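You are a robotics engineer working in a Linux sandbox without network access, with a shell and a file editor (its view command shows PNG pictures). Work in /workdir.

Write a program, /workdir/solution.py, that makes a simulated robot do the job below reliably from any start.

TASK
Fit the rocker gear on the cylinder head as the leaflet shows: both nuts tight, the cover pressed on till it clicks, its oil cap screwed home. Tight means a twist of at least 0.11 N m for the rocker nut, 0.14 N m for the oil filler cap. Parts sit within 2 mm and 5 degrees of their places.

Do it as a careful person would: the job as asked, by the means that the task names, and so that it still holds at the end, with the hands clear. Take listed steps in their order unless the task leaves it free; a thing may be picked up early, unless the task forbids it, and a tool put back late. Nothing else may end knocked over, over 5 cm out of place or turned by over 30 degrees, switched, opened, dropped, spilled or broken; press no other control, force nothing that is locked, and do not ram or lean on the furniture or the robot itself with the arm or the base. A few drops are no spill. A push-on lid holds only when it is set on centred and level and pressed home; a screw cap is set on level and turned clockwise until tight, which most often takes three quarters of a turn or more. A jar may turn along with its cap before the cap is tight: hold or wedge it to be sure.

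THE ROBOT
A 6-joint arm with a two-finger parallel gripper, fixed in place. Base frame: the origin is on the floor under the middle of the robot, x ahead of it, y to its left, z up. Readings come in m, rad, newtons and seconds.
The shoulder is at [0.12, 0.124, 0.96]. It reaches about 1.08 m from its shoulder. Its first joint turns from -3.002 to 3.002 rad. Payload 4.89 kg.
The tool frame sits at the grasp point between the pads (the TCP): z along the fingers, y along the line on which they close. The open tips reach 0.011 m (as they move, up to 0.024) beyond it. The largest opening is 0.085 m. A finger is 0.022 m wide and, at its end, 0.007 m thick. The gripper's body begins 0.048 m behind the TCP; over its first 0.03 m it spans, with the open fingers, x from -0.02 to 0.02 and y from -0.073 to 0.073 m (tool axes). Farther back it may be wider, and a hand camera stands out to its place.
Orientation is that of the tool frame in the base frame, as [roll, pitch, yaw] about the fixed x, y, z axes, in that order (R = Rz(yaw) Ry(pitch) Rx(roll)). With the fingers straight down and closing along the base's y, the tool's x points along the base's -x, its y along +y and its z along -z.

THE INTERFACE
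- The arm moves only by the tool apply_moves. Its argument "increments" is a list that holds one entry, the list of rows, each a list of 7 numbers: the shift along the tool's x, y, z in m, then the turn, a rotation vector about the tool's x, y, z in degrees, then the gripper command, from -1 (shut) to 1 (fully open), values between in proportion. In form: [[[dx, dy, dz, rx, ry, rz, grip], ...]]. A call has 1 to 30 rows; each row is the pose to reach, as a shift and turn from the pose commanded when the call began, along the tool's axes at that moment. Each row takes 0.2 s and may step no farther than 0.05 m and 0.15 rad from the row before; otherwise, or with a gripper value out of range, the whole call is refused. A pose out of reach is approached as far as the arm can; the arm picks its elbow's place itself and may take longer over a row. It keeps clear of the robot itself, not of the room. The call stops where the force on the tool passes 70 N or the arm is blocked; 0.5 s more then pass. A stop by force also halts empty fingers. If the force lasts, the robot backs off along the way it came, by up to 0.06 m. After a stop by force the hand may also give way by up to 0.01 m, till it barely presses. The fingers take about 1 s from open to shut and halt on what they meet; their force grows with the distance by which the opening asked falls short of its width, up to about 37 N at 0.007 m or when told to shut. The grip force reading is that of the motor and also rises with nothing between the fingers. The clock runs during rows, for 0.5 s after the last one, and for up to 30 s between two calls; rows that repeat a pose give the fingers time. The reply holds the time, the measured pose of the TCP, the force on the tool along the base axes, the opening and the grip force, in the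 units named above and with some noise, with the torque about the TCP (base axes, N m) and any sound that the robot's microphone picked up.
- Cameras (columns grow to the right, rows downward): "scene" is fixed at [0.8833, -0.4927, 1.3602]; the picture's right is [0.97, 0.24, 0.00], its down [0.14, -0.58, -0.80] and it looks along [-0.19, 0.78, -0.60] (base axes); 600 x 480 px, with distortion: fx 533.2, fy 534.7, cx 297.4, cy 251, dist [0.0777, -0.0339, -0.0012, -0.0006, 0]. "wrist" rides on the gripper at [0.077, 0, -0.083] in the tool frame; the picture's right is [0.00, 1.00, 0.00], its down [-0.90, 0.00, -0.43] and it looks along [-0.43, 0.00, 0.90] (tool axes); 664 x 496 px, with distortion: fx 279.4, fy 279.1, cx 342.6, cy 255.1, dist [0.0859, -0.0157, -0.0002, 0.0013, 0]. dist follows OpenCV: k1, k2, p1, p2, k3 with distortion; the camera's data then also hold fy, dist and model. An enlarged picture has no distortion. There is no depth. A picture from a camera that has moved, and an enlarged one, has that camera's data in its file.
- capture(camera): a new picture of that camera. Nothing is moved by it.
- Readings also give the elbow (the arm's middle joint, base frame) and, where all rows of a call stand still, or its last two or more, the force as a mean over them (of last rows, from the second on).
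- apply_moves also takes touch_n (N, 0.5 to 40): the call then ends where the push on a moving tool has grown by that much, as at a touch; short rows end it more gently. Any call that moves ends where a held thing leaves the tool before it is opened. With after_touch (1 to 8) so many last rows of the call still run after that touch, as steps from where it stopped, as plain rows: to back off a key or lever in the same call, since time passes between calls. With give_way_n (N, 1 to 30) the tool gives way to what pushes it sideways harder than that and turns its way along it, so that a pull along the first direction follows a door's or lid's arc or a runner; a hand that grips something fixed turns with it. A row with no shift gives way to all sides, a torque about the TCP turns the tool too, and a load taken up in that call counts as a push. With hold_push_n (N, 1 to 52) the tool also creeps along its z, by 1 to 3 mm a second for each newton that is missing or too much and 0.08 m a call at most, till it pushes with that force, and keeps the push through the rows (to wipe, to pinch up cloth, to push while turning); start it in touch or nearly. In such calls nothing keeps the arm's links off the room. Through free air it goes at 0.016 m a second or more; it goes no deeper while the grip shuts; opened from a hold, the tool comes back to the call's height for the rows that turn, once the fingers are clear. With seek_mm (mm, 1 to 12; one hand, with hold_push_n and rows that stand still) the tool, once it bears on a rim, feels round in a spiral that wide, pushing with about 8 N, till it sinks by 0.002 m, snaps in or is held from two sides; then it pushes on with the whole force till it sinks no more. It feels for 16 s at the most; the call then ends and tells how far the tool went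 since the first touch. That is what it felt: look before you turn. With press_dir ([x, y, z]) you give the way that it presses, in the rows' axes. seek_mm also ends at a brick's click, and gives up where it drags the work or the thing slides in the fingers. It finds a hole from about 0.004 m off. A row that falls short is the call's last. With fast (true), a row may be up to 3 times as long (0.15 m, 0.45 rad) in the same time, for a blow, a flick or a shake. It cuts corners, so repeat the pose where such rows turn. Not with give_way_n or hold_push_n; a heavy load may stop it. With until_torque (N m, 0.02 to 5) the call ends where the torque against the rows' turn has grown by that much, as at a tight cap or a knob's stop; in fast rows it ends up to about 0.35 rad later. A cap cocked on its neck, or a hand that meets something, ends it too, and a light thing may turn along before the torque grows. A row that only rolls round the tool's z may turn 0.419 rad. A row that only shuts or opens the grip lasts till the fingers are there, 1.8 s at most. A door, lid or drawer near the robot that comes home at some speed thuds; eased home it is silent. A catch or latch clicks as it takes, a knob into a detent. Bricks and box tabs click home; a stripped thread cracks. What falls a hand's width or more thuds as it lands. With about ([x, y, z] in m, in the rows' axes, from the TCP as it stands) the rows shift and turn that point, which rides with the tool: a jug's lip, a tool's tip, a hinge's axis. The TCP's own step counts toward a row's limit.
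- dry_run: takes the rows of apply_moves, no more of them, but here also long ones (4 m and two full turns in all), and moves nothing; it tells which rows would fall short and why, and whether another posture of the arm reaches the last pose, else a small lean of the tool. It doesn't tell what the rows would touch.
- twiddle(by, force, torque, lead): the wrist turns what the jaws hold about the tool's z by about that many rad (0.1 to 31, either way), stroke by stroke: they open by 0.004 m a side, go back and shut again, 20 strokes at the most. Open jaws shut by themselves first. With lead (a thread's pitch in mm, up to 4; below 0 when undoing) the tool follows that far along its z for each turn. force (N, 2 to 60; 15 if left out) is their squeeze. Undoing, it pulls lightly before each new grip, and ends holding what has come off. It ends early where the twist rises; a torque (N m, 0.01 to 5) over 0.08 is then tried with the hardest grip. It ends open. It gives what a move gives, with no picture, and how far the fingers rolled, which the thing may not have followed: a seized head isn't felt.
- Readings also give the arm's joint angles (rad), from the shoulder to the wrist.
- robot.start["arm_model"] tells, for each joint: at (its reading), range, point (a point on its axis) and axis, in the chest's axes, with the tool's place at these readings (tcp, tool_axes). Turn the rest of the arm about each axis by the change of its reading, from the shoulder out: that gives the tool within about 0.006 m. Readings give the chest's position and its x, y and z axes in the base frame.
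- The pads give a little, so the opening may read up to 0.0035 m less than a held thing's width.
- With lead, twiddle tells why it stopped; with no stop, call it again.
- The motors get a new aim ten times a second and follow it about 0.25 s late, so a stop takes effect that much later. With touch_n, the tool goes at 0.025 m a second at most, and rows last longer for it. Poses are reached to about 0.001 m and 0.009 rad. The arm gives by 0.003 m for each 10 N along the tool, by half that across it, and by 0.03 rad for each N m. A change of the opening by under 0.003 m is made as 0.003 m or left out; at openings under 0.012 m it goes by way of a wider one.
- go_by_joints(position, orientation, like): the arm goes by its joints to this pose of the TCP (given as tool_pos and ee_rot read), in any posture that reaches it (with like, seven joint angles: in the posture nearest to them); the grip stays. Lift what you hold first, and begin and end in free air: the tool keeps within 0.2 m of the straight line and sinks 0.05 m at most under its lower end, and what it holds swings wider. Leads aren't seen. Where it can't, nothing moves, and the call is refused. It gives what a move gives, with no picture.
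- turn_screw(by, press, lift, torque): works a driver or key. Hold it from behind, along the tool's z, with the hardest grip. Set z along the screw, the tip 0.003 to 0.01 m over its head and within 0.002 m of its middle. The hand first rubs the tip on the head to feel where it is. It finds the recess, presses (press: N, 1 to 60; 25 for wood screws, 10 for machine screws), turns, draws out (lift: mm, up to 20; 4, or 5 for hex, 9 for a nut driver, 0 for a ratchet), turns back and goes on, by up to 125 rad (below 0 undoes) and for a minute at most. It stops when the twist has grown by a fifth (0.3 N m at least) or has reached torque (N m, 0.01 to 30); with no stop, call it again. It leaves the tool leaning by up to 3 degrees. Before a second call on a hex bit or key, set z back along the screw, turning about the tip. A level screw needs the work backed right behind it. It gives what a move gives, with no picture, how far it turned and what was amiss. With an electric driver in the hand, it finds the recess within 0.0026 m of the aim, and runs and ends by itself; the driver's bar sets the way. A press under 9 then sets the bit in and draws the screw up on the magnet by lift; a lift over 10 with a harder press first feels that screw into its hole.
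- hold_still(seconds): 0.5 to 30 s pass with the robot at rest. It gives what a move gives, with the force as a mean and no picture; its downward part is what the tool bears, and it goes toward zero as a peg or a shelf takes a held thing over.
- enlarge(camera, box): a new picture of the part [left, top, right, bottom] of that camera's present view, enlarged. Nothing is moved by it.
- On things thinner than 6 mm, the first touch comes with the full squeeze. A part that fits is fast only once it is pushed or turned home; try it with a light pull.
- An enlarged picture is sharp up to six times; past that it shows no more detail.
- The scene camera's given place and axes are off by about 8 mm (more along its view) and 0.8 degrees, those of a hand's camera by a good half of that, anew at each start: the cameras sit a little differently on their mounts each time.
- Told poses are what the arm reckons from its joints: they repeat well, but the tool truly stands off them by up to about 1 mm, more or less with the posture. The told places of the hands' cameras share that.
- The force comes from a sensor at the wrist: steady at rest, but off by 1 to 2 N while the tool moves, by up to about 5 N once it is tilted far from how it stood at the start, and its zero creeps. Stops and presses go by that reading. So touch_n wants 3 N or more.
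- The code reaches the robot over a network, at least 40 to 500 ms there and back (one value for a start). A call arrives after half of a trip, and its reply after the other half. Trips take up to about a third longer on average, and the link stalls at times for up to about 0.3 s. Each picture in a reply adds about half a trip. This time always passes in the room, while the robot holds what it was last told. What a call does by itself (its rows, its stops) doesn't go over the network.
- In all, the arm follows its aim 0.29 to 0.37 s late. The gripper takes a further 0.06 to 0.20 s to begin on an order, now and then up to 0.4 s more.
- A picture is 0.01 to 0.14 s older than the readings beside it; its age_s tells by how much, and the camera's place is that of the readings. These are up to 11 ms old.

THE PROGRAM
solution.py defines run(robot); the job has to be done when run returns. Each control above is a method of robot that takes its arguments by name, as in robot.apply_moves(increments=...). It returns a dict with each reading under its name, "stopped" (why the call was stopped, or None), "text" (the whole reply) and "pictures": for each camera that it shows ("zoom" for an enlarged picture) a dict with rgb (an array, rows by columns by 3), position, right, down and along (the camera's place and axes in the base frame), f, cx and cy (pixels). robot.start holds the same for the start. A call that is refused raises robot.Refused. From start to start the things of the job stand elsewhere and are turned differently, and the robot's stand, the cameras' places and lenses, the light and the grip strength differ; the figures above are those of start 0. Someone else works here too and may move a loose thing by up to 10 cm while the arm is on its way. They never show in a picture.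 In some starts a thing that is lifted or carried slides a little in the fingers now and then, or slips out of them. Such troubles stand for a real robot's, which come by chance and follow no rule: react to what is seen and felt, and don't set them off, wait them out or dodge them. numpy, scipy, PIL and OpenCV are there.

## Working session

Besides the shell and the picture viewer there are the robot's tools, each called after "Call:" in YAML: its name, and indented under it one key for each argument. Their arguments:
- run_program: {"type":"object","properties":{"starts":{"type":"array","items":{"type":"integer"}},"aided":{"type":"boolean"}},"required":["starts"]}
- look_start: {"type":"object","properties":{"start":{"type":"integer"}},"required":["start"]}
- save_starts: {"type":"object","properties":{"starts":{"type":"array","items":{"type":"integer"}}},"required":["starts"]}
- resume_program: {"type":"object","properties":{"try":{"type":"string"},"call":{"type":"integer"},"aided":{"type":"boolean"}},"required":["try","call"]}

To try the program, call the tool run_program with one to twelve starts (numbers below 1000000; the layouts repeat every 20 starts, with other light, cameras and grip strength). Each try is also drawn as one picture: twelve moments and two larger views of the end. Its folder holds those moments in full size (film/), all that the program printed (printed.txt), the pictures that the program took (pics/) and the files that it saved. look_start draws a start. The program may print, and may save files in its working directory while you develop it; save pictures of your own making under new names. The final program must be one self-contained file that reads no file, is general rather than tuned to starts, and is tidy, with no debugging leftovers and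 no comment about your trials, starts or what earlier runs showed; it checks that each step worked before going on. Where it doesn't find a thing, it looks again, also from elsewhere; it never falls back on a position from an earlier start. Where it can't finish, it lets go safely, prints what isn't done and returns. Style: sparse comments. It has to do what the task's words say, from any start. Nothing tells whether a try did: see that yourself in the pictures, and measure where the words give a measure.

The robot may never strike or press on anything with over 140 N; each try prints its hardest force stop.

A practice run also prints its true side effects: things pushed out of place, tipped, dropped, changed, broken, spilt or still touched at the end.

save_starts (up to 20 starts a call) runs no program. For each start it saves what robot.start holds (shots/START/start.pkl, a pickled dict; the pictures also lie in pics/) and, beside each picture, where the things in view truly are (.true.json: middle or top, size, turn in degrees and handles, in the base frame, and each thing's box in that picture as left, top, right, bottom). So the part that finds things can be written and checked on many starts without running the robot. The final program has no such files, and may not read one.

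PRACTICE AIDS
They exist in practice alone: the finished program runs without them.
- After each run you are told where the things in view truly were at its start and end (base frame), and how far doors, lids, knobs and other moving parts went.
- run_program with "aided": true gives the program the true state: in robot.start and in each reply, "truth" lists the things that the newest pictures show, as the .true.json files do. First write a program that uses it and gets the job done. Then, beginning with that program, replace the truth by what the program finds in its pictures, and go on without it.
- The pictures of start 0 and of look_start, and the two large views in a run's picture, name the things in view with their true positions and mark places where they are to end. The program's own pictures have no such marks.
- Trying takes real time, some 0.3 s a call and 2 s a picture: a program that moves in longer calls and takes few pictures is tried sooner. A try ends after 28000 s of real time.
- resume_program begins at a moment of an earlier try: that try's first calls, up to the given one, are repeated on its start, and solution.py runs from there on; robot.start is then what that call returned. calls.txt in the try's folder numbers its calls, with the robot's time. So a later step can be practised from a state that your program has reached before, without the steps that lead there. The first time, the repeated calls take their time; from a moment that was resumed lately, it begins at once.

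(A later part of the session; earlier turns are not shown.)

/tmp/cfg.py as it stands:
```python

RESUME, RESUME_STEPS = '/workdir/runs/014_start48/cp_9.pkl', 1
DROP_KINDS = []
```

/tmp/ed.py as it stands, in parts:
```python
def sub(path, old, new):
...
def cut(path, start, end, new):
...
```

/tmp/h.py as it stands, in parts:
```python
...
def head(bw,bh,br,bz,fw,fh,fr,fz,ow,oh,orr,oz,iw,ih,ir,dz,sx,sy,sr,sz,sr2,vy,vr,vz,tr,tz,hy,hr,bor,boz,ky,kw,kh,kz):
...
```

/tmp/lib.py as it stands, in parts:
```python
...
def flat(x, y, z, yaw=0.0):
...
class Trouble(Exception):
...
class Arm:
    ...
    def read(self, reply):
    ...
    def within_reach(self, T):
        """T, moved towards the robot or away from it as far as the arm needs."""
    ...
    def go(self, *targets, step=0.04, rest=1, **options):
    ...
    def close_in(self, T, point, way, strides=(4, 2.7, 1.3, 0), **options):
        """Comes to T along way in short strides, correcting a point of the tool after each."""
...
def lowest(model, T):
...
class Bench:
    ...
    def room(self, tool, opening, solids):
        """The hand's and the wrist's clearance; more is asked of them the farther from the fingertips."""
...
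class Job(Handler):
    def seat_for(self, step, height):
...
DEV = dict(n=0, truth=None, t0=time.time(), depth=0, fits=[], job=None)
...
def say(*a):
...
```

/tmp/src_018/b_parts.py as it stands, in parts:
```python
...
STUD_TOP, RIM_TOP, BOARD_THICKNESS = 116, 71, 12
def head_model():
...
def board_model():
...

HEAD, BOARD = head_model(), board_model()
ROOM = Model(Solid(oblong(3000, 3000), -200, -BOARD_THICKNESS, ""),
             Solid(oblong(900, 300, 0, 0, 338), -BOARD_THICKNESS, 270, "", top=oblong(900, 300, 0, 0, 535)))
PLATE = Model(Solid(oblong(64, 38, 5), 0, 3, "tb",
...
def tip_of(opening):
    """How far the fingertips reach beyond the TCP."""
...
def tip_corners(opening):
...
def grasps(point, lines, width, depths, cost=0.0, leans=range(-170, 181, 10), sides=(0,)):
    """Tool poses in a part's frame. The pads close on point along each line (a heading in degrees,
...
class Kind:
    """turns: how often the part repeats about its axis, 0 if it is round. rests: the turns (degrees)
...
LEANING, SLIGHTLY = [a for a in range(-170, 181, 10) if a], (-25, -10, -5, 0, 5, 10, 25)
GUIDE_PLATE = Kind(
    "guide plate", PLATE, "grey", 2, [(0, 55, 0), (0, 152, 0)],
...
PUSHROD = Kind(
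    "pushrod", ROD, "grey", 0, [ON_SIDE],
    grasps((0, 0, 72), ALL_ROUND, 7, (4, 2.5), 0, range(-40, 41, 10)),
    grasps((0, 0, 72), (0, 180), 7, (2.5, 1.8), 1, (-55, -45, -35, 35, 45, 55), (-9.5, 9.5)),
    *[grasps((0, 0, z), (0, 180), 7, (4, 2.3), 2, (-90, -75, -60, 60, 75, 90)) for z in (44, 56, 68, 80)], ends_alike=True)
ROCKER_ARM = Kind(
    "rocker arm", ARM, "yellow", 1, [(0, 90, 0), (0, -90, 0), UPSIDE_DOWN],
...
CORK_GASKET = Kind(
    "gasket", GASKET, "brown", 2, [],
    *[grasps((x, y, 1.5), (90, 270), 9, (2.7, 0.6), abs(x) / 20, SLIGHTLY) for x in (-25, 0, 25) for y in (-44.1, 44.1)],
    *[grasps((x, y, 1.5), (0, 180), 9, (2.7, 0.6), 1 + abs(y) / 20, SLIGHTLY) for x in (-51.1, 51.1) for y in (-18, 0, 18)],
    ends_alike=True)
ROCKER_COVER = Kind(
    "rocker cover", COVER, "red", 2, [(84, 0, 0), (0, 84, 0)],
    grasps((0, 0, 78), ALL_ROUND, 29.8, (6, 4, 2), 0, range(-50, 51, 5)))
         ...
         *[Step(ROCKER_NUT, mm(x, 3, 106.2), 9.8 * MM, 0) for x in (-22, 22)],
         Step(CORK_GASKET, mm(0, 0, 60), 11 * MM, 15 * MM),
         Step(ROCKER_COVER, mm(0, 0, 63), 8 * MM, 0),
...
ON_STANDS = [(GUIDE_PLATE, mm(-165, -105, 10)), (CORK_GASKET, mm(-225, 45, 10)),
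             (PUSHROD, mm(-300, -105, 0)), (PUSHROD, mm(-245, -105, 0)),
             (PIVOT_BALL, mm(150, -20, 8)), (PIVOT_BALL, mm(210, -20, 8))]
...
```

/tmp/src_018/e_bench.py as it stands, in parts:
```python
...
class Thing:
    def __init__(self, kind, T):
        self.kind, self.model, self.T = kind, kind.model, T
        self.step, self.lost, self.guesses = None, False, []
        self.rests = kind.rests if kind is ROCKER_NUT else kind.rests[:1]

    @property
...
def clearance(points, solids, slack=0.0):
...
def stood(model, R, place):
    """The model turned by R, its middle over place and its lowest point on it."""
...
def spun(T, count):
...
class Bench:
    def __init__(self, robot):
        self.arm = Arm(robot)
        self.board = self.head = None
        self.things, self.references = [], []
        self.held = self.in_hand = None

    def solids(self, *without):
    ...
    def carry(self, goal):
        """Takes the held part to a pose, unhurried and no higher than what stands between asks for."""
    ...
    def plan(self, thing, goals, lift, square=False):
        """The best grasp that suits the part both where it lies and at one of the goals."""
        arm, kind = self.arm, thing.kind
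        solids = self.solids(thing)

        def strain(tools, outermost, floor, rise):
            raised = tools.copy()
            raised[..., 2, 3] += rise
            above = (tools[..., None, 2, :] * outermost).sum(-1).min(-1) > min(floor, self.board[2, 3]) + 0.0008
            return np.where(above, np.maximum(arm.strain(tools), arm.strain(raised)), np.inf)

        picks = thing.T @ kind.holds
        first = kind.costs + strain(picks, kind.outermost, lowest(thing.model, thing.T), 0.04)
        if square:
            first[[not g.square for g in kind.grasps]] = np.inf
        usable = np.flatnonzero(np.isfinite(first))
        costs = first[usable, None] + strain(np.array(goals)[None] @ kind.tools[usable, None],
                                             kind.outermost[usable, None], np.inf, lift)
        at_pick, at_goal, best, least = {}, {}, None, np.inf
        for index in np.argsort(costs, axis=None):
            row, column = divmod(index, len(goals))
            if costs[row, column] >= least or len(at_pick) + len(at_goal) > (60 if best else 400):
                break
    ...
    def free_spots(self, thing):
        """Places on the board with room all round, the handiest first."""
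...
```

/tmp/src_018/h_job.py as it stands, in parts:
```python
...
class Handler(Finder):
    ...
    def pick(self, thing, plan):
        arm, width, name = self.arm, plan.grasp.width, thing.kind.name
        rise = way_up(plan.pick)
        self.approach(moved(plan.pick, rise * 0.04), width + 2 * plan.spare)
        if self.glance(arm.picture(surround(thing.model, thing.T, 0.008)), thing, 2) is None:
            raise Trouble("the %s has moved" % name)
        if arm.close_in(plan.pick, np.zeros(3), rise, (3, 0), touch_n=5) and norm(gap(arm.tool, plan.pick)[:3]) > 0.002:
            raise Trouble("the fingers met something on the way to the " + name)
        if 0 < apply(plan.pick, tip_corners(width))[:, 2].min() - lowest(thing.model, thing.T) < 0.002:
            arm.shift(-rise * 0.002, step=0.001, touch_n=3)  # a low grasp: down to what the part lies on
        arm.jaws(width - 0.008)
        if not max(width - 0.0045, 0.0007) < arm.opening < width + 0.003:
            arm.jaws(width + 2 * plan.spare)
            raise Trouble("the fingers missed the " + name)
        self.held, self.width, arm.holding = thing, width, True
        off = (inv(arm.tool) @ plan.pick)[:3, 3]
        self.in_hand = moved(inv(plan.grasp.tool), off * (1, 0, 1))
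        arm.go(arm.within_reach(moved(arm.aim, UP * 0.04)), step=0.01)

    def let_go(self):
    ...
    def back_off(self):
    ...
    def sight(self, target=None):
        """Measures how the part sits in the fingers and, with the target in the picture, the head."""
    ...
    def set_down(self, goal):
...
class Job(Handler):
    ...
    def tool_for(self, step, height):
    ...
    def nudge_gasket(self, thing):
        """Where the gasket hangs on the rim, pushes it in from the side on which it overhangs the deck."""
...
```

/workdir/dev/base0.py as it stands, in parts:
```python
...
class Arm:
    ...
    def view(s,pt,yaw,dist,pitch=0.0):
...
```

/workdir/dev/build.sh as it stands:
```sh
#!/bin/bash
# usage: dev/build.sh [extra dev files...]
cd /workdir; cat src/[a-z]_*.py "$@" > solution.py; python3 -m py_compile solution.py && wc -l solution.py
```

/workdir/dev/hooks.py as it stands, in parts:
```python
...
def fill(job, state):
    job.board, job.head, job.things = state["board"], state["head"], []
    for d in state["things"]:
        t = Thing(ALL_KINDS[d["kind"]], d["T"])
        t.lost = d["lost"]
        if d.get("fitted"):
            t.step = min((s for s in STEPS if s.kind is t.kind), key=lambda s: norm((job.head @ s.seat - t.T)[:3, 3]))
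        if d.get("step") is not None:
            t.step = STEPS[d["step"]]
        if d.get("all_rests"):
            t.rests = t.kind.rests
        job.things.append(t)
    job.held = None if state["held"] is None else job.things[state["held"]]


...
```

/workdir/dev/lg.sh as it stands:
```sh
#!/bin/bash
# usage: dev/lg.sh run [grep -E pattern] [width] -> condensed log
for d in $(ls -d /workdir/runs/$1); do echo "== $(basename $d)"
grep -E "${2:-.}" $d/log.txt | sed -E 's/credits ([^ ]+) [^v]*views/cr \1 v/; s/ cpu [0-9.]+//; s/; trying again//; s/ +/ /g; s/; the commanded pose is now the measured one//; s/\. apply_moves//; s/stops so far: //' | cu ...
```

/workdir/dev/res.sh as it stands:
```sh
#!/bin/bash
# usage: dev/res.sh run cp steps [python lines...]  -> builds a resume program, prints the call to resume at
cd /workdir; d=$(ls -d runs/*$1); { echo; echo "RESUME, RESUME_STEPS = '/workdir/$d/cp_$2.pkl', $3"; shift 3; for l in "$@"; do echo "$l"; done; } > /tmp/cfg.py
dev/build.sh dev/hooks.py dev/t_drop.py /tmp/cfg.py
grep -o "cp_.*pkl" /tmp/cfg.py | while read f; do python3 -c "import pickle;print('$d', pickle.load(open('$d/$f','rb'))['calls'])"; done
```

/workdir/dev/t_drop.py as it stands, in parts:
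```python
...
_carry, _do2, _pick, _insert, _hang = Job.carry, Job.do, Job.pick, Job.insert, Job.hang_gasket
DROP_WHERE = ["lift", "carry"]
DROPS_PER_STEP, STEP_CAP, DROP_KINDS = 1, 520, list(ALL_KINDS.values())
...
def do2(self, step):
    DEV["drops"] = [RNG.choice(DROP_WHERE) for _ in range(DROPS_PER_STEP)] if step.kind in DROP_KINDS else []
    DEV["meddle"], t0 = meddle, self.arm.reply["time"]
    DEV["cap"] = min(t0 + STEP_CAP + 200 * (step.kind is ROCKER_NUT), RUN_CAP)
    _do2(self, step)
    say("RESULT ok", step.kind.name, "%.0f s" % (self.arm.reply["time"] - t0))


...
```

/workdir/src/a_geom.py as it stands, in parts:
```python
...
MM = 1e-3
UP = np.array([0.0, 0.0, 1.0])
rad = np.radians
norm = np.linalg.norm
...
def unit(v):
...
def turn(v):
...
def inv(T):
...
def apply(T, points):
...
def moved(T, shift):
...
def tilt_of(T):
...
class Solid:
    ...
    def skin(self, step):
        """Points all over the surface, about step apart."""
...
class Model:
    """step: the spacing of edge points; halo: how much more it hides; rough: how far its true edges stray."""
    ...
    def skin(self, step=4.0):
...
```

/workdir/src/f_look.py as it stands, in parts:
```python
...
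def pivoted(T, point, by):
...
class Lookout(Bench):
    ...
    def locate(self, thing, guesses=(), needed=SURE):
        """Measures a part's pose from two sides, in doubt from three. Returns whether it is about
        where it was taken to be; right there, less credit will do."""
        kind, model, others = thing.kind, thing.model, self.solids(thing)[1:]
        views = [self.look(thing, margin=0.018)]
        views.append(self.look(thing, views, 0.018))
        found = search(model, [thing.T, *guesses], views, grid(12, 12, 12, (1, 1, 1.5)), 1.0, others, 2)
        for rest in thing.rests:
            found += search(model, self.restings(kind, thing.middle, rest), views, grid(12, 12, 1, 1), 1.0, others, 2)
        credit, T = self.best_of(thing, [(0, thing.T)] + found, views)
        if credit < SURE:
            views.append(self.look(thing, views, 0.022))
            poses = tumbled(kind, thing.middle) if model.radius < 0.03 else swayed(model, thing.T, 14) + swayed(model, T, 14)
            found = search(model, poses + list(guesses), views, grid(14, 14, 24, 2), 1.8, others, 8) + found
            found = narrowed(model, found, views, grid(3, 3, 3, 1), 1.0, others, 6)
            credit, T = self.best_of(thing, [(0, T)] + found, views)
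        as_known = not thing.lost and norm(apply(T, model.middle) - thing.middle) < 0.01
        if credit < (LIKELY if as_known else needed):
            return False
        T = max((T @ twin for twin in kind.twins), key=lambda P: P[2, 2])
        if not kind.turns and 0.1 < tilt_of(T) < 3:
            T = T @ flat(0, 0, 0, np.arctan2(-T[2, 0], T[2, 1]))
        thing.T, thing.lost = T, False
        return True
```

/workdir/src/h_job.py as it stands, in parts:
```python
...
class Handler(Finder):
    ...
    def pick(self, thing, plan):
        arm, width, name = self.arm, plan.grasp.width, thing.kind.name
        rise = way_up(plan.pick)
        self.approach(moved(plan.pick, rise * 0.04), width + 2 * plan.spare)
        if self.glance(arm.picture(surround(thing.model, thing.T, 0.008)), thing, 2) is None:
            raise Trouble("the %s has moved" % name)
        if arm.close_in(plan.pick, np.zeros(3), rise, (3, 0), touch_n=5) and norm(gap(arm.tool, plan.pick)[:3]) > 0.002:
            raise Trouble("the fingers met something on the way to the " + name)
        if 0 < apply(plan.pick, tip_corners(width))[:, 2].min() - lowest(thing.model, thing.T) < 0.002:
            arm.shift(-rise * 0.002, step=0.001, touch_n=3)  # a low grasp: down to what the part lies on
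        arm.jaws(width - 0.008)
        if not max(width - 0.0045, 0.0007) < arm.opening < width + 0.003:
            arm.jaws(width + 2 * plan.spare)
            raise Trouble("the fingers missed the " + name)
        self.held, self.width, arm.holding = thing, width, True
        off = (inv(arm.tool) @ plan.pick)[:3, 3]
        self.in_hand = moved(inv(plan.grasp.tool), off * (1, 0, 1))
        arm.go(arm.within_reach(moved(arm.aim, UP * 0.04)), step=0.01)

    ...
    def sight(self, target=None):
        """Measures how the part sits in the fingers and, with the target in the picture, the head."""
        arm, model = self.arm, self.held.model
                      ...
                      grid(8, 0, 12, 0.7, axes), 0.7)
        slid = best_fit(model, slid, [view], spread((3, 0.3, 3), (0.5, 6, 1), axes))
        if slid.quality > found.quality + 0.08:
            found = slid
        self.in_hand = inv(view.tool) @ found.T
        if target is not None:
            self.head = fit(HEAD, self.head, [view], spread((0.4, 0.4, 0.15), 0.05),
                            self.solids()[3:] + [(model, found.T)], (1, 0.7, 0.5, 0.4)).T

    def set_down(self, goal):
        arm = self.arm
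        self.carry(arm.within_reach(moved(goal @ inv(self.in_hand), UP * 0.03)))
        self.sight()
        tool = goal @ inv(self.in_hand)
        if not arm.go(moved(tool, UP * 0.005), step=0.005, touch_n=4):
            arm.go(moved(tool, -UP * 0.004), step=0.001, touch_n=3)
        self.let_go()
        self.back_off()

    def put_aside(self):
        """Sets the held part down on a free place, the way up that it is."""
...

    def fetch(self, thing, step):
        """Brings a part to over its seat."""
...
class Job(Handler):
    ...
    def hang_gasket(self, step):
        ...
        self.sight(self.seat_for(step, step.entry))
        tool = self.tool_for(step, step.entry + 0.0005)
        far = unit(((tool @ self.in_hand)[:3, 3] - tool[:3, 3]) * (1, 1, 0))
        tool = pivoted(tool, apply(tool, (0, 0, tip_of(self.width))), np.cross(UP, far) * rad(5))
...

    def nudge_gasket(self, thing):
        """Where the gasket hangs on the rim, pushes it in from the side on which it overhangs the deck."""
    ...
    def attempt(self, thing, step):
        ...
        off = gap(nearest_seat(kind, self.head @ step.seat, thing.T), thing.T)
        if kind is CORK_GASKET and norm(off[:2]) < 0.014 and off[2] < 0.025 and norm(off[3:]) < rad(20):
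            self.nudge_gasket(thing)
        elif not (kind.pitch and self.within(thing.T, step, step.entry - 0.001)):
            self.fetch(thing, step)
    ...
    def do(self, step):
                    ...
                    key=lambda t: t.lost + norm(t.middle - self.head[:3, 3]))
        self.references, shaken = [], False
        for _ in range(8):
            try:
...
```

View /tmp/a.jpg

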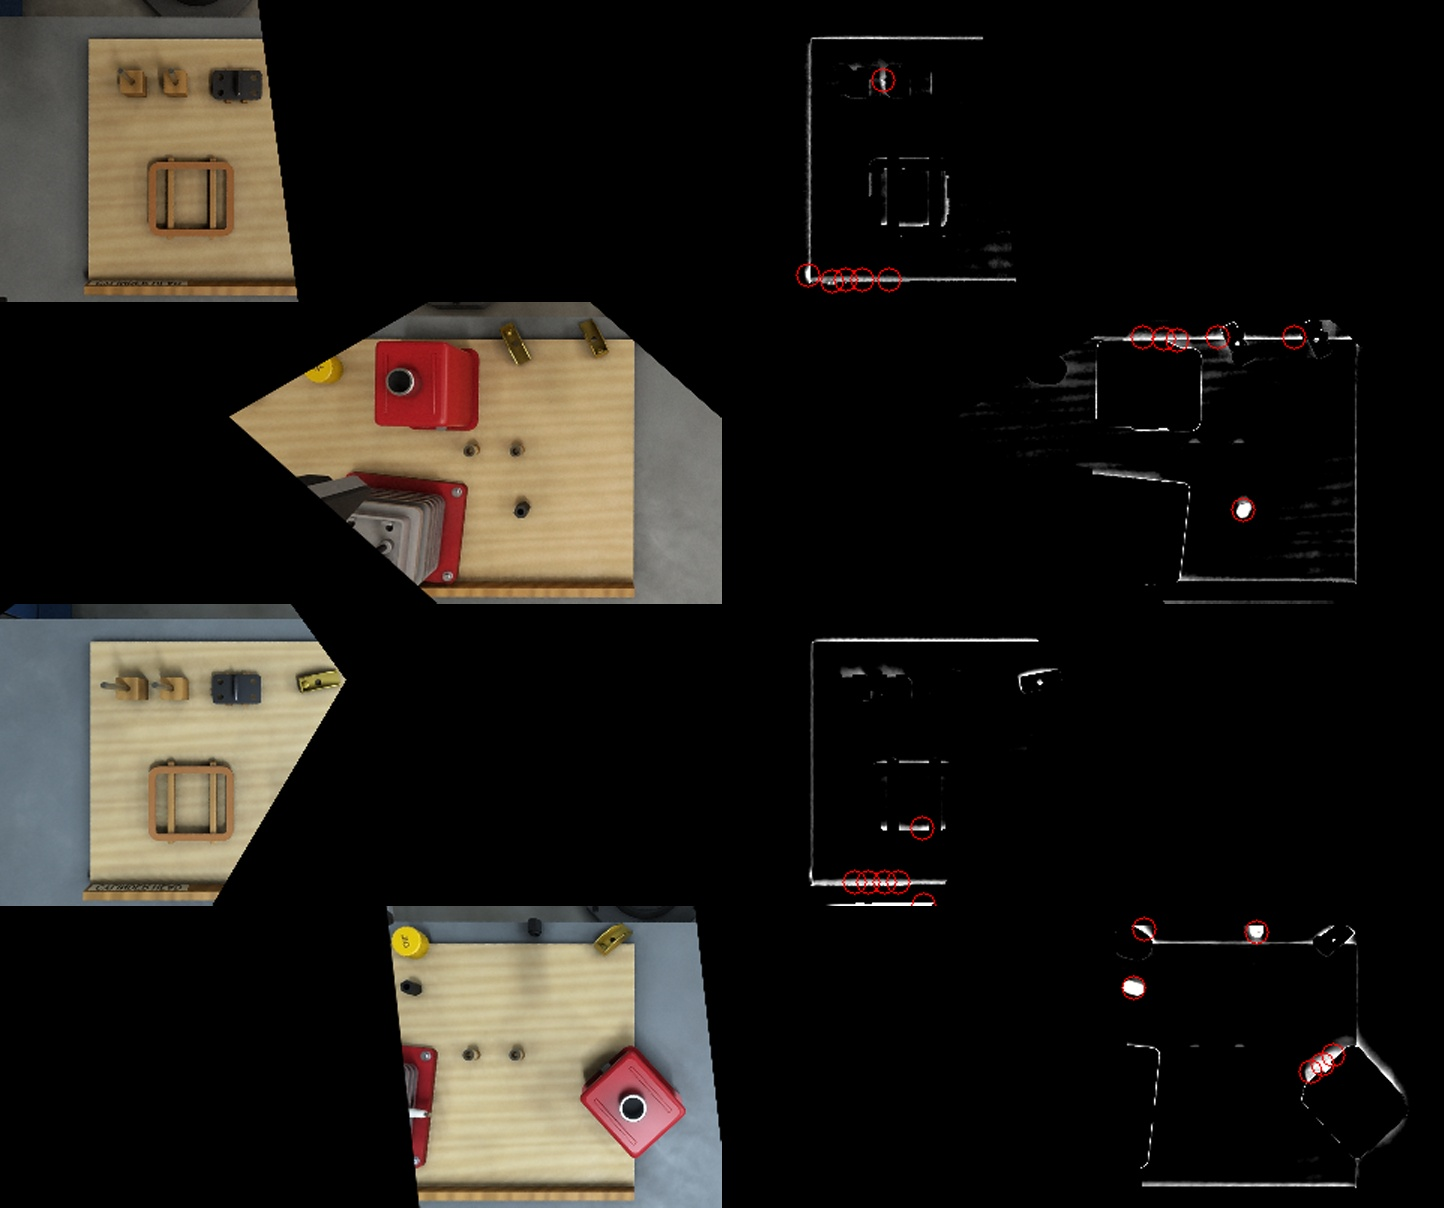

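```bash
cd /workdir && cat > /tmp/e3.py <<'E'
exec(open('/tmp/ed.py').read())
# slides
sub('src/h_job.py','''        if slid.quality > found.quality + 0.08:
            found = slid
        self.in_hand = inv(view.tool) @ found.T
''','''        if slid.quality > found.quality + 0.08:
            ray, shift = unit(apply(T, model.middle) - view.eye), apply(slid.T, model.middle) - apply(T, model.middle)
            seen = 2 * norm(np.cross(shift, ray))  # along the line of sight one picture tells little
            found = slid._replace(T=moved(slid.T, ray * (np.clip(shift @ ray, -seen, seen) - shift @ ray)))
        self.in_hand = inv(view.tool) @ found.T
''')
# sunk poses
sub('src/f_look.py','''        thing.T, thing.lost = T, False
        return True''','''        sunk = -clearance(apply(T, model.skin()), [(ROOM, self.board), (SLAB, self.board)])
        thing.T, thing.lost = moved(T, UP * max(sunk, 0)), False
        return True''')
sub('src/b_parts.py','''HEAD, BOARD = head_model(), board_model()
''','''HEAD, BOARD = head_model(), board_model()
SLAB = Model(BOARD.solids[0])
''')
# grasps tried before
sub('src/e_bench.py','''        if square:
            first[''','''        for T in self.tried:
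            apart = norm(picks[:, :3, 3] - T[:3, 3], axis=1) / 0.005 + norm(np.cross(picks[:, :3, 1], T[:3, 1]), axis=1) / 0.3
            first += np.exp(-apart ** 2)
        if square:
            first[''')
sub('src/e_bench.py','''        self.things, self.references = [], []
''','''        self.things, self.references, self.tried = [], [], []
''')
sub('src/e_bench.py','''"""The best grasp that suits the part both where it lies and at one of the goals."""''',
 '''"""The best grasp that suits the part both where it lies and at one of the goals; one that was
        tried before counts as worse."""''')
sub('src/e_bench.py','''        self.kind, self.model, self.T = kind, kind.model, T
        self.step, self.lost, self.guesses = None, False, []
''','''        self.kind, self.model, self.T = kind, kind.model, T
        self.stand = T if kind in (PUSHROD, CORK_GASKET) else None
        self.step, self.lost, self.guesses, self.nudges = None, False, [], 0
''')
sub('src/h_job.py','''            raise Trouble("the %s has moved" % name)
''','''            raise Trouble("the %s has moved" % name)
        self.tried.append(plan.pick)
''')
sub('src/h_job.py','''        self.references, shaken = [], False
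        for _ in range(8):''','''        self.references, self.tried, shaken = [], [], False
        for _ in range(12):''')
# stands
cut('src/h_job.py','    def set_down(self, goal):','    def put_aside','''    def set_down(self, goal):
        arm = self.arm
        self.carry(arm.within_reach(moved(goal @ inv(self.in_hand), UP * 0.045)))
        self.sight()
        tool = goal @ inv(self.in_hand)
        if not arm.go(arm.within_reach(moved(tool, UP * 0.036)), moved(tool, UP * 0.005), step=0.005, touch_n=4):
            arm.go(moved(tool, -UP * 0.004), step=0.001, touch_n=3)
        self.let_go()
        self.back_off()

''')
cut('src/h_job.py','    def put_aside','    def fetch','''    def on_stand(self, thing):
        """The poses of a part that needs its stand on that stand, if it is free."""
        if thing.stand is None or clearance(apply(thing.stand, thing.model.skin()), self.solids(thing)[2:]) < 0.002:
            return []
        return spun(thing.stand, thing.kind.turns or 24)

    def put_aside(self):
        """Sets the held part down on its stand or on a free place, the way up that it is."""
        arm, thing = self.arm, self.held
        thing.T = arm.tool @ self.in_hand
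        goals = [T for T in self.on_stand(thing) if tilt_of(thing.T) < 0.3 and np.isfinite(arm.strain(T @ inv(self.in_hand)))]
        goals = goals or [stood(thing.model, turn(UP * yaw) @ thing.T[:3, :3], spot)
                          for spot in self.free_spots(thing) for yaw in rad(np.arange(0, 360, 30))]
        self.set_down(min(goals, key=lambda T: arm.strain(T @ inv(self.in_hand))))

    def stopovers(self, thing):
        """Sets of poses for a part that can't go straight to its seat: upright if that can be,
        else with its top to the robot, from where the next grip can stand it up."""
        kind = thing.kind
        yield self.on_stand(thing)
        for rest in kind.rests:
            turned = [turn(UP * yaw) @ rest @ T[:3, :3] for yaw in rad(np.arange(0, 360, 30))
                      for T in spun(np.eye(4), 1 if rest[2, 2] > 0.99 else kind.turns or 12)]
            for height in (0, 0.004, 0.008):
                for spot in self.free_spots(thing):
                    inward = unit((self.arm.base - spot) * (1, 1, 0))
                    yield [stood(kind.model, R, spot + UP * height) for R in turned
                           if abs(R[2, 2]) > 0.5 or R[:, 2] @ inward > 0.6]

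    def rearrange(self, thing):
        for goals in filter(None, self.stopovers(thing)):
            plan = self.plan(thing, goals, 0.045)
            if plan:
                self.pick(thing, plan)
                thing.rests = thing.kind.rests if tilt_of(thing.T) > 1 else thing.rests
                return self.set_down(plan.goal)
        raise Trouble("there is no way to grip the " + thing.kind.name)

''')
# gasket
sub('src/b_parts.py','''(90, 270), 9, (2.7, 0.6), abs(x)''','''(90, 270), 9, GASKET_DEPTHS, abs(x)''')
sub('src/b_parts.py','''(0, 180), 9, (2.7, 0.6), 1 + abs(y)''','''(0, 180), 9, GASKET_DEPTHS, 1 + abs(y)''')
sub('src/b_parts.py','''GUIDE_PLATE = Kind(''','''GASKET_DEPTHS = (7.5, 5, 2.7, 0.6)
GUIDE_PLATE = Kind(''')
sub('src/b_parts.py','''11 * MM, 15 * MM)''','''11 * MM, 19 * MM)''')
cut('src/h_job.py','''        tool = self.tool_for(step, step.entry + 0.0005)
        far =''','    def nudge_gasket','''        tool = self.tool_for(step, step.entry)
        far = unit(((tool @ self.in_hand)[:3, 3] - tool[:3, 3]) * (1, 1, 0))
        tips = apply(tool, (0, 0, tip_of(self.width)))
        depth = self.head[2, 3] + RIM_TOP * MM - tips[2]
        tool = moved(pivoted(tool, tips + UP * depth, np.cross(UP, far) * rad(6)), UP * depth)
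        if arm.go(moved(tool, UP * 0.012), step=0.01, touch_n=6):
            raise Trouble("the gasket met something")
        arm.close_in(moved(tool, UP * 0.005), self.in_hand[:3, 3], UP, touch_n=4)
        arm.go(moved(tool, -UP * 0.003), step=0.001, touch_n=3)

''')
sub('src/h_job.py','''        if kind is CORK_GASKET and norm(off[:2]) < 0.014 and off[2] < 0.025 and norm(off[3:]) < rad(20):
            self.nudge_gasket(thing)
''','''        hung = kind is CORK_GASKET and norm(off[:2]) < 0.02 and off[2] < 0.028 and norm(off[3:]) < rad(33)
        thing.nudges = (thing.nudges + 1) % 4 if hung else 0
        if thing.nudges:
            self.nudge_gasket(thing)
''')
sub('dev/hooks.py','''        t.lost = d["lost"]
''','''        t.lost = d["lost"]
        if t.stand is not None:
            t.stand = job.board @ ON_STANDS[len(job.things)][1]
''')
E
python3 /tmp/e3.py; sed -n '/^class Solid/,$p' src/a_geom.py
```

```text
class Solid:
    """A convex outline drawn out from z0 to z1. `show` names the edges that pictures show:
    t top, b bottom, s sides."""

    def __init__(self, outline, z0, z1, show="ts", top=None, holes=(), frame=None):
        top = outline if top is None else top
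        frame = np.eye(4) if frame is None else frame
        self.low = apply(frame, np.c_[outline, np.full(len(outline), z0)] * MM)
        self.high = apply(frame, np.c_[top, np.full(len(top), z1)] * MM)
        side = np.cross(np.roll(self.low, -1, 0) - self.low, self.high - self.low)
        self.side = side / norm(side, axis=1)[:, None]
        axis = frame[:3, 2]
        self.normals = np.vstack([self.side, axis, -axis])
        self.offsets = np.r_[(self.side * self.low).sum(1), axis @ self.high[0], -axis @ self.low[0]]
        corners = np.r_[self.low, self.high]
        self.least, self.most = corners.min(0), corners.max(0)
        self.middle, self.radius = (self.least + self.most) / 2, norm(self.most - self.least) / 2
        self.show, self.holes = show, list(holes)

    def span(self, points, rays, grow):
        room = self.offsets + grow - points @ self.normals.T
        rate = rays @ self.normals.T
        t = room / np.where(np.abs(rate) < 1e-12, 1e-12, rate)
        return np.where(rate < 0, t, -np.inf).max(1), np.where(rate >= 0, t, np.inf).min(1)

    def blocks(self, points, rays, grow):
        hit = np.zeros(len(points), bool)
        d = self.middle - points
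        along = np.clip((d * rays).sum(1) / (rays * rays).sum(1), 0, 1)
        near = np.flatnonzero(norm(d - along[:, None] * rays, axis=1) < self.radius + grow)
        if len(near):
            t0, t1 = self.span(points[near], rays[near], grow)
            t0, t1 = np.maximum(t0, 0), np.minimum(t1, 1)
            inside = t0 < t1
            for hole in self.holes:
                h0, h1 = hole.span(points[near], rays[near], abs(grow))
                inside &= ~((h0 <= t0) & (h1 >= t1))
            hit[near] = inside
        return hit

    def distance(self, points):
        d = (points @ self.normals.T - self.offsets).max(1)
        for hole in self.holes:
            d = np.maximum(d, -(points @ hole.normals[:-2].T - hole.offsets[:-2]).max(1))
        return d

    def skin(self, step):
        """Points all over the surface, about step apart."""
        def between(a, b):
            return np.linspace(a, b, int(np.ceil(norm(b - a, axis=-1).max() / step)) + 1)

        rings = np.r_[between(self.low, self.high),
                      between(self.low, self.low * 0 + self.low.mean(0)),
                      between(self.high, self.high * 0 + self.high.mean(0))]
        points = between(rings, np.roll(rings, 1, 1)).reshape(-1, 3)
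        points = points[np.unique(np.round(points / step * 1.5), axis=0, return_index=True)[1]]
        points = np.r_[points, self.low, self.high]
        return points[self.distance(points) < 1e-5]


class Model:
    """step: the spacing of edge points; halo: how much more it hides; rough: how far its true edges stray."""

    def __init__(self, *solids, step=1.0, halo=-0.15, rough=0.25):
        self.solids, self.step, self.halo, self.rough = solids, step * MM, halo * MM, rough * MM
        edges = []
        for solid in solids:
            for s in [solid] + solid.holes:
                none = np.zeros((len(s.low), 6))
                for key, ring in (("t", s.high), ("b", s.low)):
                    if key in s.show:
                        edges.append(np.c_[ring, np.roll(ring, -1, 0), none])
                if "s" in s.show:
                    edges.append(np.c_[s.low, s.high, s.side, np.roll(s.side, 1, 0)])
        edges = np.vstack(edges) if edges else np.zeros((0, 12))
        self.a, self.b, self.n1, self.n2 = np.split(edges, 4, axis=1)
        self.sharp = (self.n1 * self.n2).sum(1) < 0.8
        self.length = norm(self.b - self.a, axis=1)
        self.corners = np.vstack([np.vstack([s.low, s.high]) for s in solids])
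        self.middle = (self.corners.min(0) + self.corners.max(0)) / 2
        self.radius = norm(self.corners - self.middle, axis=1).max()

    def hides(self, points, eye, grow=-0.15 * MM):
        hidden = np.zeros(len(points), bool)
        for solid in self.solids:
            rest = np.flatnonzero(~hidden)
            hidden[rest] = solid.blocks(points[rest], eye - points[rest], grow)
        return hidden

    def distance(self, points, far):
        """Each point's distance from the model, or far where it is more than that."""
        d = np.full(len(points), far)
        for solid in self.solids:
            near = ((points > solid.least - far) & (points < solid.most + far)).all(1)
            if near.any():
                d[near] = np.minimum(d[near], solid.distance(points[near]))
        return d

    @lru_cache(None)
    def skin(self, step=4.0):
        return np.vstack([solid.skin(step * MM) for solid in self.solids])

    @lru_cache(None)
    def flesh(self):
        """Points all through the inside."""
        points = np.stack(np.meshgrid(*np.linspace(self.corners.min(0), self.corners.max(0), 18)[1:-1].T), -1).reshape(-1, 3)
        return points[self.distance(points, MM) < 0][::3]

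    def edge_points(self, eye, step=None):
        """Points on the edges that are seen from eye, and the edges' directions there."""
        ray = eye - self.a
        drawn = np.flatnonzero(self.sharp | ((ray * self.n1).sum(1) * (ray * self.n2).sum(1) < 0))
        ends = np.cumsum(self.length[drawn])
        step = step or self.step
        at = np.arange(step / 2, ends[-1], step)
        k = np.searchsorted(ends, at)
        edge = drawn[k]
        share = 1 - (ends[k] - at) / self.length[edge]
        way = self.b[edge] - self.a[edge]
        points = self.a[edge] + share[:, None] * way
        seen = ~self.hides(points, eye)
        return points[seen], (way / self.length[edge, None])[seen]
```

```bash
cd /workdir && dev/res.sh 014_start48 9 1 "DROP_KINDS = []" && python3 -c "import ast;ast.parse(open('solution.py').read())"
```

```text
2334 solution.py
runs/014_start48 303
```

Call:
resume_program:
  try: "014_start48"
  call: 303
  aided: true

```text
start 48: the program ran to its end; ended at 1057 s after 30 calls; force stops 0; side effects: none; picture: runs/020_start48/film.png
truly, at the start (base frame, m): small cylinder head middle [0.43, 0.661, 0.79], turned 0.0 degrees; pushrod guide plate middle [0.265, 0.55, 0.751], turned 0.0 degrees; pushrod middle [0.13, 0.55, 0.772], turned 0.0 degrees; rocker arm middle [0.676, 0.49, 0.74], turned 103.0 degrees; rocker pivot ball middle [0.58, 0.635, 0.745], turned 0.0 degrees; pushrod middle [0.185, 0.55, 0.772], turned 0.0 degrees; rocker arm middle [0.743, 0.565, 0.74], turned -81.0 degrees; rocker pivot ball middle [0.64, 0.635, 0.745], turned 0.0 degrees; cork cover gasket middle [0.205, 0.7, 0.743], turned 0.0 degrees; rocker nut middle [0.755, 0.655, 0.741], turned -135.0 degrees; rocker nut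 middle [0.44, 0.492, 0.741], turned -58.0 degrees; rocker cover middle [0.612, 0.747, 0.774], turned -162.0 degrees; oil filler cap middle [0.059, 0.571, 0.738], turned -88.0 degrees
truly, at the end (base frame, m): small cylinder head middle [0.43, 0.661, 0.79], turned 0.0 degrees; pushrod guide plate middle [0.431, 0.683, 0.807], turned 0.0 degrees; pushrod middle [0.452, 0.692, 0.786], turned 15.0 degrees; rocker arm middle [0.408, 0.671, 0.831], turned 0.0 degrees; rocker pivot ball middle [0.408, 0.673, 0.833], turned -11.0 degrees; pushrod middle [0.409, 0.693, 0.786], turned 27.0 degrees; rocker arm middle [0.452, 0.671, 0.831], turned -1.0 degrees; rocker pivot ball middle [0.452, 0.672, 0.833], turned 17.0 degrees; cork cover gasket middle [0.43, 0.669, 0.793], turned 0.0 degrees; rocker nut middle [0.452, 0.673, 0.848], turned -21.0 degrees; rocker nut middle [0.408, 0.673, 0.848], turned 38.0 degrees; rocker cover middle [0.612, 0.747, 0.774], turned -162.0 degrees; oil filler cap middle [0.058, 0.571, 0.738], turned -87.0 degrees; cylinder head board middle [0.43, 0.655, 0.741], turned 0.0 degrees; cylinder head leaflet middle [0.45, 0.969, 0.853], turned 5.0 degrees
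```

```bash
cd /workdir; dev/lg.sh "$(ls runs | tail -1)" . 170
```

```text
== 020_start48
[303 993s] CHECKPOINT 9 MB 129
[303 993s] ===== 9 gasket
[312 1010s] locate gasket True q 0.88/0.83 cr 0.85@0 v 2 at [-225. 44. 11.4] yaw -0.4 tilt 0.0 true-est [-0.3 0.7 -0.5] yaw 0.0 tilt 0
[312 1010s] plan (0.00 -44.10 18.24 | 0.0 180.0 0.0) w 9.0 spare 8 lean 0/0 roll 1.16/0.86 stretch 0.684
[317 1026s] close_in False off [0.35 0.12 0.01]
[319 1030s] picked o 8.80 g 44 in hand (0.35 44.10 18.25 | 0.0 180.0 0.0)
[321 1037s] sight GASKET q [0.91 0.91 0.91 0.67 0.52] n 360 moved(tool) [-0.49 0.15 -0.25 -0.17 0.19 0.21] true-est [-0. 0.1 -0.5] yaw 0.0 tilt 0
[323 1039s] sight GASKET q [0.94 0.94 0.94 0.63 0.50 0.80] n 360 moved(tool) [-0.01 -0.02 -0.01 0. -0.02 -0.01] head [-0.02 0.4 -0.05 0. ] true-est [ 0.1 0.1 -0.3] yaw 0.
[328 1048s] close_in False off [-0.46 -0.42 0.84]
[329 1048s]  {'touch_n': 3} F [0. 0.5 0.4] Mz 0.000 o 8.8 g 45 stopped in row 9: TOUCH
[332 1054s] SEATED gasket views 1 q 0.74/0.60 n 278 off [-0.35 -0.22 -0.56 -0.59 -0.29 -0.15] true-est [ 0. -0.3 -0.3] yaw 0.0 tilt 0
[332 1054s] RESULT ok gasket 61 s
```

```bash
cd /workdir && cat >> dev/t_drop.py <<'E'
MISS = []
_hang2, _tool_for = Job.hang_gasket, Job.tool_for


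def hang_missing(self, step):
    if not MISS or DEV.get("drops"):
        return _hang2(self, step)
    dx, dy, yaw = MISS.pop(0)
    say("MISS", dx, dy, yaw)
    self.arm.go(self.tool_for(step, 0.06), step=0.01, touch_n=6)
    self.sight(self.seat_for(step, step.entry))
    for h in (0.06, 0.02):
        self.arm.go(self.seat_for(step, h) @ flat(dx * MM, dy * MM, 0, rad(yaw)) @ inv(self.in_hand), step=0.004, touch_n=4)


Job.hang_gasket = hang_missing
E
sed -i 's/^    DEV\["drops"\] = \[RNG.choice(DROP_WHERE) for _ in range(DROPS_PER_STEP)\] if/    DEV["drops"] = (list(DROP_LIST) or [RNG.choice(DROP_WHERE) for _ in range(DROPS_PER_STEP)]) if/; s/^DROP_WHERE = \["lift", "carry"\]/DROP_WHERE, DROP_LIST = ["lift", "carry"], []/' dev/t_drop.py
cat > dev/last.sh <<'E'
#!/bin/bash
cd /workdir; dev/lg.sh "$(ls runs | tail -1)" "${1:-DROP|MISS|PRINT|locate|plan|picked|NUDGED|SEATED|RESULT|CRASH|SEEK|force|left}" ${2:-150}
E
chmod +x dev/last.sh; dev/res.sh 014_start48 9 1 "DROP_LIST = ['carry','carry','near']; STEP_CAP=1500; MISS=[(2.5,0,0)]"
```

```text
2350 solution.py
runs/014_start48 303
```

Call:
resume_program:
  try: "014_start48"
  call: 303
  aided: true

```text
start 48: the program ran to its end; ended at 1356 s after 135 calls; force stops 0; side effects: none; picture: runs/021_start48/film.png
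truly, at the start (base frame, m): small cylinder head middle [0.43, 0.661, 0.79], turned 0.0 degrees; pushrod guide plate middle [0.265, 0.55, 0.751], turned 0.0 degrees; pushrod middle [0.13, 0.55, 0.772], turned 0.0 degrees; rocker arm middle [0.676, 0.49, 0.74], turned 103.0 degrees; rocker pivot ball middle [0.58, 0.635, 0.745], turned 0.0 degrees; pushrod middle [0.185, 0.55, 0.772], turned 0.0 degrees; rocker arm middle [0.743, 0.565, 0.74], turned -81.0 degrees; rocker pivot ball middle [0.64, 0.635, 0.745], turned 0.0 degrees; cork cover gasket middle [0.205, 0.7, 0.743], turned 0.0 degrees; rocker nut middle [0.755, 0.655, 0.741], turned -135.0 degrees; rocker nut middle [0.44, 0.492, 0.741], turned -58.0 degrees; rocker cover middle [0.612, 0.747, 0.774], turned -162.0 degrees; oil filler cap middle [0.059, 0.571, 0.738], turned -88.0 degrees
truly, at the end (base frame, m): small cylinder head middle [0.43, 0.661, 0.79], turned 0.0 degrees; pushrod guide plate middle [0.431, 0.683, 0.807], turned 0.0 degrees; rocker arm middle [0.408, 0.671, 0.831], turned 0.0 degrees; pushrod middle [0.409, 0.693, 0.786], turned 27.0 degrees; rocker arm middle [0.452, 0.671, 0.831], turned -1.0 degrees; rocker pivot ball middle [0.452, 0.672, 0.833], turned 17.0 degrees; cork cover gasket middle [0.43, 0.669, 0.793], turned -180.0 degrees; rocker nut middle [0.452, 0.673, 0.848], turned -21.0 degrees; rocker nut middle [0.408, 0.673, 0.848], turned 38.0 degrees; rocker cover middle [0.612, 0.747, 0.774], turned -162.0 degrees; oil filler cap middle [0.058, 0.571, 0.738], turned -87.0 degrees; cylinder head board middle [0.43, 0.655, 0.741], turned 0.0 degrees; cylinder head leaflet middle [0.45, 0.969, 0.853], turned 5.0 degrees
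the part left the fingers; trying again
the part left the fingers; trying again
the part left the fingers; trying again
the fingers missed the gasket; trying again
```

```bash
cd /workdir && dev/last.sh
```

```text
== 021_start48
[312 1010s] locate gasket True q 0.90/0.83 cr 0.87@0 v 2 at [-224.9 44.1 11.7] yaw -0.3 tilt 0.0 true-est [-0.4 0.7 -0.8] yaw 0.0 tilt 0
[312 1010s] plan (0.00 -44.10 18.24 | 0.0 180.0 0.0) w 9.0 spare 8 lean 0/0 roll 1.16/0.86 stretch 0.684
[319 1030s] picked o 8.80 g 45 in hand (0.28 44.10 18.24 | 0.0 180.0 0.0)
[319 1030s] DROP gasket at [-225. 44. 37.] height 35 step carry from head 227
[320 1034s] PRINT the part left the fingers
[333 1071s] locate gasket True q 0.87/0.81 cr 0.84@0 v 2 at [-224.7 40.1 11.3] yaw -1.0 tilt 0.0 true-est [-0.6 0.6 -0.4] yaw -1.0 tilt 0
[333 1071s] SEEK gasket True
[335 1075s] plan (0.00 44.10 18.24 | 180.0 -0.0 0.0) w 9.0 spare 8 lean 0/0 roll -1.93/0.86 stretch 0.787
[343 1101s] picked o 8.80 g 45 in hand (0.17 44.10 18.27 | 180.0 -0.0 0.0)
[343 1101s] DROP gasket at [-225. 40. 37.] height 35 step carry from head 226
[344 1105s] PRINT the part left the fingers
[350 1115s] SEATED rocker nut views 1 q 0.90/0.89 n 187 off [-0.15 -0.31 0.82 -0.09 0.01 -0. ] true-est [-0.2 1.3 -0.9] yaw -21.0 tilt 0
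[358 1142s] locate gasket True q 0.90/0.84 cr 0.87@0 v 2 at [-224.9 42.6 11.8] yaw -2.0 tilt 0.0 true-est [-0.4 0.1 -0.9] yaw -2.0 tilt 0
[358 1142s] SEEK gasket True
[360 1146s] plan (0.00 44.10 18.24 | 180.0 -0.0 0.0) w 9.0 spare 8 lean 0/0 roll -1.91/0.86 stretch 0.790
[367 1164s] picked o 8.80 g 45 in hand (0.19 44.10 18.25 | 180.0 -0.0 0.0)
[367 1164s] DROP gasket at [-175. 27. 37.] height 35 step near from head 175
[368 1170s] PRINT the part left the fingers
[381 1212s] locate gasket True q 0.88/0.85 cr 0.86@6 v 2 at [-169.9 28.3 7.2] yaw 103.5 tilt 5.6 true-est [-0.3 0.7 -0.3] yaw -76.0 tilt 6
[381 1212s] SEEK gasket True
[383 1217s] plan (0.00 -44.10 25.14 | 0.0 180.0 0.0) w 9.0 spare 8 lean 6/0 roll -0.78/0.86 stretch 0.737
[390 1238s] PRINT the fingers missed the gasket
[400 1257s] locate gasket True q 0.85/0.82 cr 0.84@6 v 2 at [-169.5 29.3 7. ] yaw 101.9 tilt 5.6 true-est [ 0.2 0.7 -0.1] yaw -78.0 tilt 6
[400 1257s] plan (0.00 -44.10 20.74 | 0.0 180.0 0.0) w 9.0 spare 8 lean 6/0 roll -0.75/0.86 stretch 0.737
[408 1280s] picked o 8.80 g 44 in hand (0.34 44.10 19.56 | 0.0 180.0 0.0)
[410 1286s] MISS 2.5 0 0
[421 1314s] NOT SEATED gasket views 3 q 0.37/0.21 n 1044 off [-0.4 -0.48 6.98 1.76 0.42 -0.1 ] true-est [ 3.2 0.2 -1.8] yaw -180.0 tilt 6
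[430 1337s] locate gasket True q 0.92/0.88 cr 0.90@6 v 2 at [ 2.9 14. 67.4] yaw -0.2 tilt 6.3 true-est [-0. 0.8 -0.6] yaw -180.0 tilt 6
[435 1351s] NUDGED
[437 1353s] SEATED gasket views 1 q 0.88/0.70 n 135 off [ 0.54 0.43 0.49 -1.99 0.21 -0.01] true-est [-0.7 -0.8 -1.3] yaw -180.0 tilt 0
[437 1353s] RESULT ok gasket 360 s
```

```bash
cd /workdir && cat > /tmp/e4.py <<'E'
exec(open('/tmp/ed.py').read())
sub('src/h_job.py','''        if 0 < apply(plan.pick, tip_corners(width))[:, 2].min() - lowest(thing.model, thing.T) < 0.002:
''','''        if self.room(moved(plan.pick, -rise * 0.003), arm.opening, self.solids()[:3]) < 0:
''')
cut('src/b_parts.py','''    *[grasps((x, y, 1.5), (90, 270), 9,''','''    ends_alike=True)
ROCKER_COVER''','''    *[grasps((x, y, 1.5), lines, 9, depths, cost + shallow, SLIGHTLY)
      for x, y, lines, cost in [(x, y, (90, 270), abs(x) / 20) for x in (-25, 0, 25) for y in (-44.1, 44.1)]
      + [(x, y, (0, 180), 1 + abs(y) / 20) for x in (-51.1, 51.1) for y in (-18, 0, 18)]
      for depths, shallow in (((7.5, 5, 2.7), 0), ((0.6,), 3))],
''')
sub('src/b_parts.py','GASKET_DEPTHS = (7.5, 5, 2.7, 0.6)\n','')
E
python3 /tmp/e4.py; cat >> dev/t_drop.py <<'E'
FLAT, ROWS = [], []
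_fetch, _armed = Job.fetch, armed


def armed(where, rows):
    if DEV.get("drops") and DEV["drops"][0] == where and ROWS and DEV.get("drop_in") is None:
        rows = ROWS.pop(0)
    _armed(where, rows)


def fetch_flat(self, thing, step):
    _fetch(self, thing, step)
    if FLAT:
        x, y, yaw, h = FLAT.pop(0)
        goal = stood(thing.model, turn(UP * rad(yaw)) @ (self.arm.tool @ self.in_hand)[:3, :3], apply(self.board, np.array([x, y, h]) * MM))
        self.carry(goal @ inv(self.in_hand))
        say("DROP flat", x, y, yaw, h)
        self.arm.holding = False
        raise Trouble("dropped")


Job.fetch = fetch_flat
E
dev/res.sh 014_start48 9 1 "DROP_KINDS=[]; STEP_CAP=1500; FLAT=[(200,-90,10,35),(-40,-130,-40,35),(290,-20,60,35)]; MISS=[(3,-3,6)]"
```

```text
2373 solution.py
runs/014_start48 303
```

Call:
resume_program:
  try: "014_start48"
  call: 303
  aided: true

```text
start 48: the program ran to its end; ended at 1489 s after 150 calls; force stops 0; side effects: none; picture: runs/022_start48/film.png
truly, at the start (base frame, m): small cylinder head middle [0.43, 0.661, 0.79], turned 0.0 degrees; pushrod guide plate middle [0.265, 0.55, 0.751], turned 0.0 degrees; pushrod middle [0.13, 0.55, 0.772], turned 0.0 degrees; rocker arm middle [0.676, 0.49, 0.74], turned 103.0 degrees; rocker pivot ball middle [0.58, 0.635, 0.745], turned 0.0 degrees; pushrod middle [0.185, 0.55, 0.772], turned 0.0 degrees; rocker arm middle [0.743, 0.565, 0.74], turned -81.0 degrees; rocker pivot ball middle [0.64, 0.635, 0.745], turned 0.0 degrees; cork cover gasket middle [0.205, 0.7, 0.743], turned 0.0 degrees; rocker nut middle [0.755, 0.655, 0.741], turned -135.0 degrees; rocker nut middle [0.44, 0.492, 0.741], turned -58.0 degrees; rocker cover middle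 [0.612, 0.747, 0.774], turned -162.0 degrees; oil filler cap middle [0.059, 0.571, 0.738], turned -88.0 degrees
truly, at the end (base frame, m): small cylinder head middle [0.43, 0.661, 0.79], turned 0.0 degrees; pushrod guide plate middle [0.431, 0.683, 0.807], turned 0.0 degrees; pushrod middle [0.452, 0.692, 0.786], turned 15.0 degrees; rocker arm middle [0.408, 0.671, 0.831], turned 0.0 degrees; rocker pivot ball middle [0.408, 0.673, 0.833], turned -11.0 degrees; pushrod middle [0.409, 0.693, 0.786], turned 27.0 degrees; rocker arm middle [0.452, 0.671, 0.831], turned -1.0 degrees; rocker pivot ball middle [0.452, 0.672, 0.833], turned 17.0 degrees; cork cover gasket middle [0.43, 0.67, 0.793], turned 180.0 degrees; rocker nut middle [0.452, 0.673, 0.848], turned -21.0 degrees; rocker nut middle [0.408, 0.673, 0.848], turned 38.0 degrees; rocker cover middle [0.612, 0.747, 0.774], turned -162.0 degrees; oil filler cap middle [0.058, 0.571, 0.738], turned -87.0 degrees; cylinder head board middle [0.43, 0.655, 0.741], turned 0.0 degrees; cylinder head leaflet middle [0.45, 0.969, 0.853], turned 5.0 degrees
dropped; trying again
dropped; trying again
dropped; trying again
```

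```bash
cd /workdir && dev/last.sh
```

```text
== 022_start48
[312 1010s] locate gasket True q 0.85/0.81 cr 0.83@0 v 2 at [-224.8 44.1 11.8] yaw -0.4 tilt 0.0 true-est [-0.5 0.6 -0.9] yaw 0.0 tilt 0
[312 1010s] plan (0.00 -44.10 18.24 | 0.0 180.0 0.0) w 9.0 spare 8 lean 0/0 roll 1.16/0.86 stretch 0.685
[319 1034s] picked o 8.80 g 45 in hand (0.35 44.10 18.22 | 0.0 180.0 0.0)
[322 1048s] DROP flat 200 -90 10 35
[322 1048s] PRINT dropped
[335 1087s] locate gasket True q 0.89/0.87 cr 0.88@0 v 2 at [200.5 -93.7 1.6] yaw 9.1 tilt 0.0 true-est [-0.1 0.5 -0.9] yaw 9.0 tilt 0
[335 1087s] SEEK gasket True
[337 1091s] plan (0.00 -44.10 25.14 | 0.0 180.0 0.0) w 9.0 spare 8 lean 0/0 roll 0.40/0.86 stretch 0.812
[345 1110s] picked o 8.80 g 45 in hand (0.06 44.10 23.73 | 0.0 180.0 0.0)
[348 1123s] DROP flat -40 -130 -40 35
[348 1123s] PRINT dropped
[361 1165s] locate gasket True q 0.92/0.89 cr 0.91@0 v 2 at [ -42.4 -132.1 1.7] yaw -40.4 tilt 0.0 true-est [-0. 0.7 -0.8] yaw -40.0 tilt 0
[361 1165s] SEEK gasket True
[363 1170s] plan (0.00 -44.10 25.14 | 0.0 180.0 0.0) w 9.0 spare 8 lean 0/0 roll 1.49/0.86 stretch 0.561
[371 1188s] picked o 8.80 g 45 in hand (-0.33 44.10 23.97 | 0.0 180.0 0.0)
[374 1202s] DROP flat 290 -20 60 35
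[374 1202s] PRINT dropped
[387 1242s] locate gasket True q 0.91/0.88 cr 0.89@0 v 2 at [283.4 -29.3 1.4] yaw 59.3 tilt 0.0 true-est [-0.4 0.5 -0.7] yaw 60.0 tilt 0
[387 1242s] SEEK gasket True
[389 1248s] plan (0.00 44.10 25.14 | 0.0 180.0 0.0) w 9.0 spare 8 lean 0/0 roll -0.38/-2.29 stretch 0.959
[397 1267s] picked o 8.80 g 44 in hand (0.49 -44.10 23.83 | 0.0 180.0 0.0)
[399 1274s] MISS 3 -3 6
[410 1305s] NOT SEATED gasket views 3 q 0.39/0.20 n 412 off [ 0.55 -1. -2.79 -0.94 -1.19 0.14] true-est [-4.7 4.8 11. ] yaw -175.0 tilt 7
[421 1352s] locate gasket True q 0.85/0.80 cr 0.83@7 v 3 at [-4.3 17.8 70.4] yaw -175.5 tilt 7.4 true-est [ 0.1 1. -0.6] yaw -175.0 tilt 7
[427 1382s] NUDGED
[433 1406s] NOT SEATED gasket views 3 q 0.37/0.22 n 384 off [ 0.82 -0.05 -2.18 2.77 -0.21 -0.08] true-est [-5. 3.9 10.4] yaw -175.0 tilt 7
[445 1457s] locate gasket True q 0.86/0.80 cr 0.83@7 v 3 at [-4.5 17.8 70.3] yaw -175.8 tilt 7.5 true-est [ 0.4 1. -0.5] yaw -175.0 tilt 7
[450 1484s] NUDGED
[452 1486s] SEATED gasket views 1 q 0.95/0.87 n 123 off [-0.21 -0.14 0.25 0.23 -0.3 0.18] true-est [-0. 0.9 -1. ] yaw 180.0 tilt 0
[452 1486s] RESULT ok gasket 493 s
```

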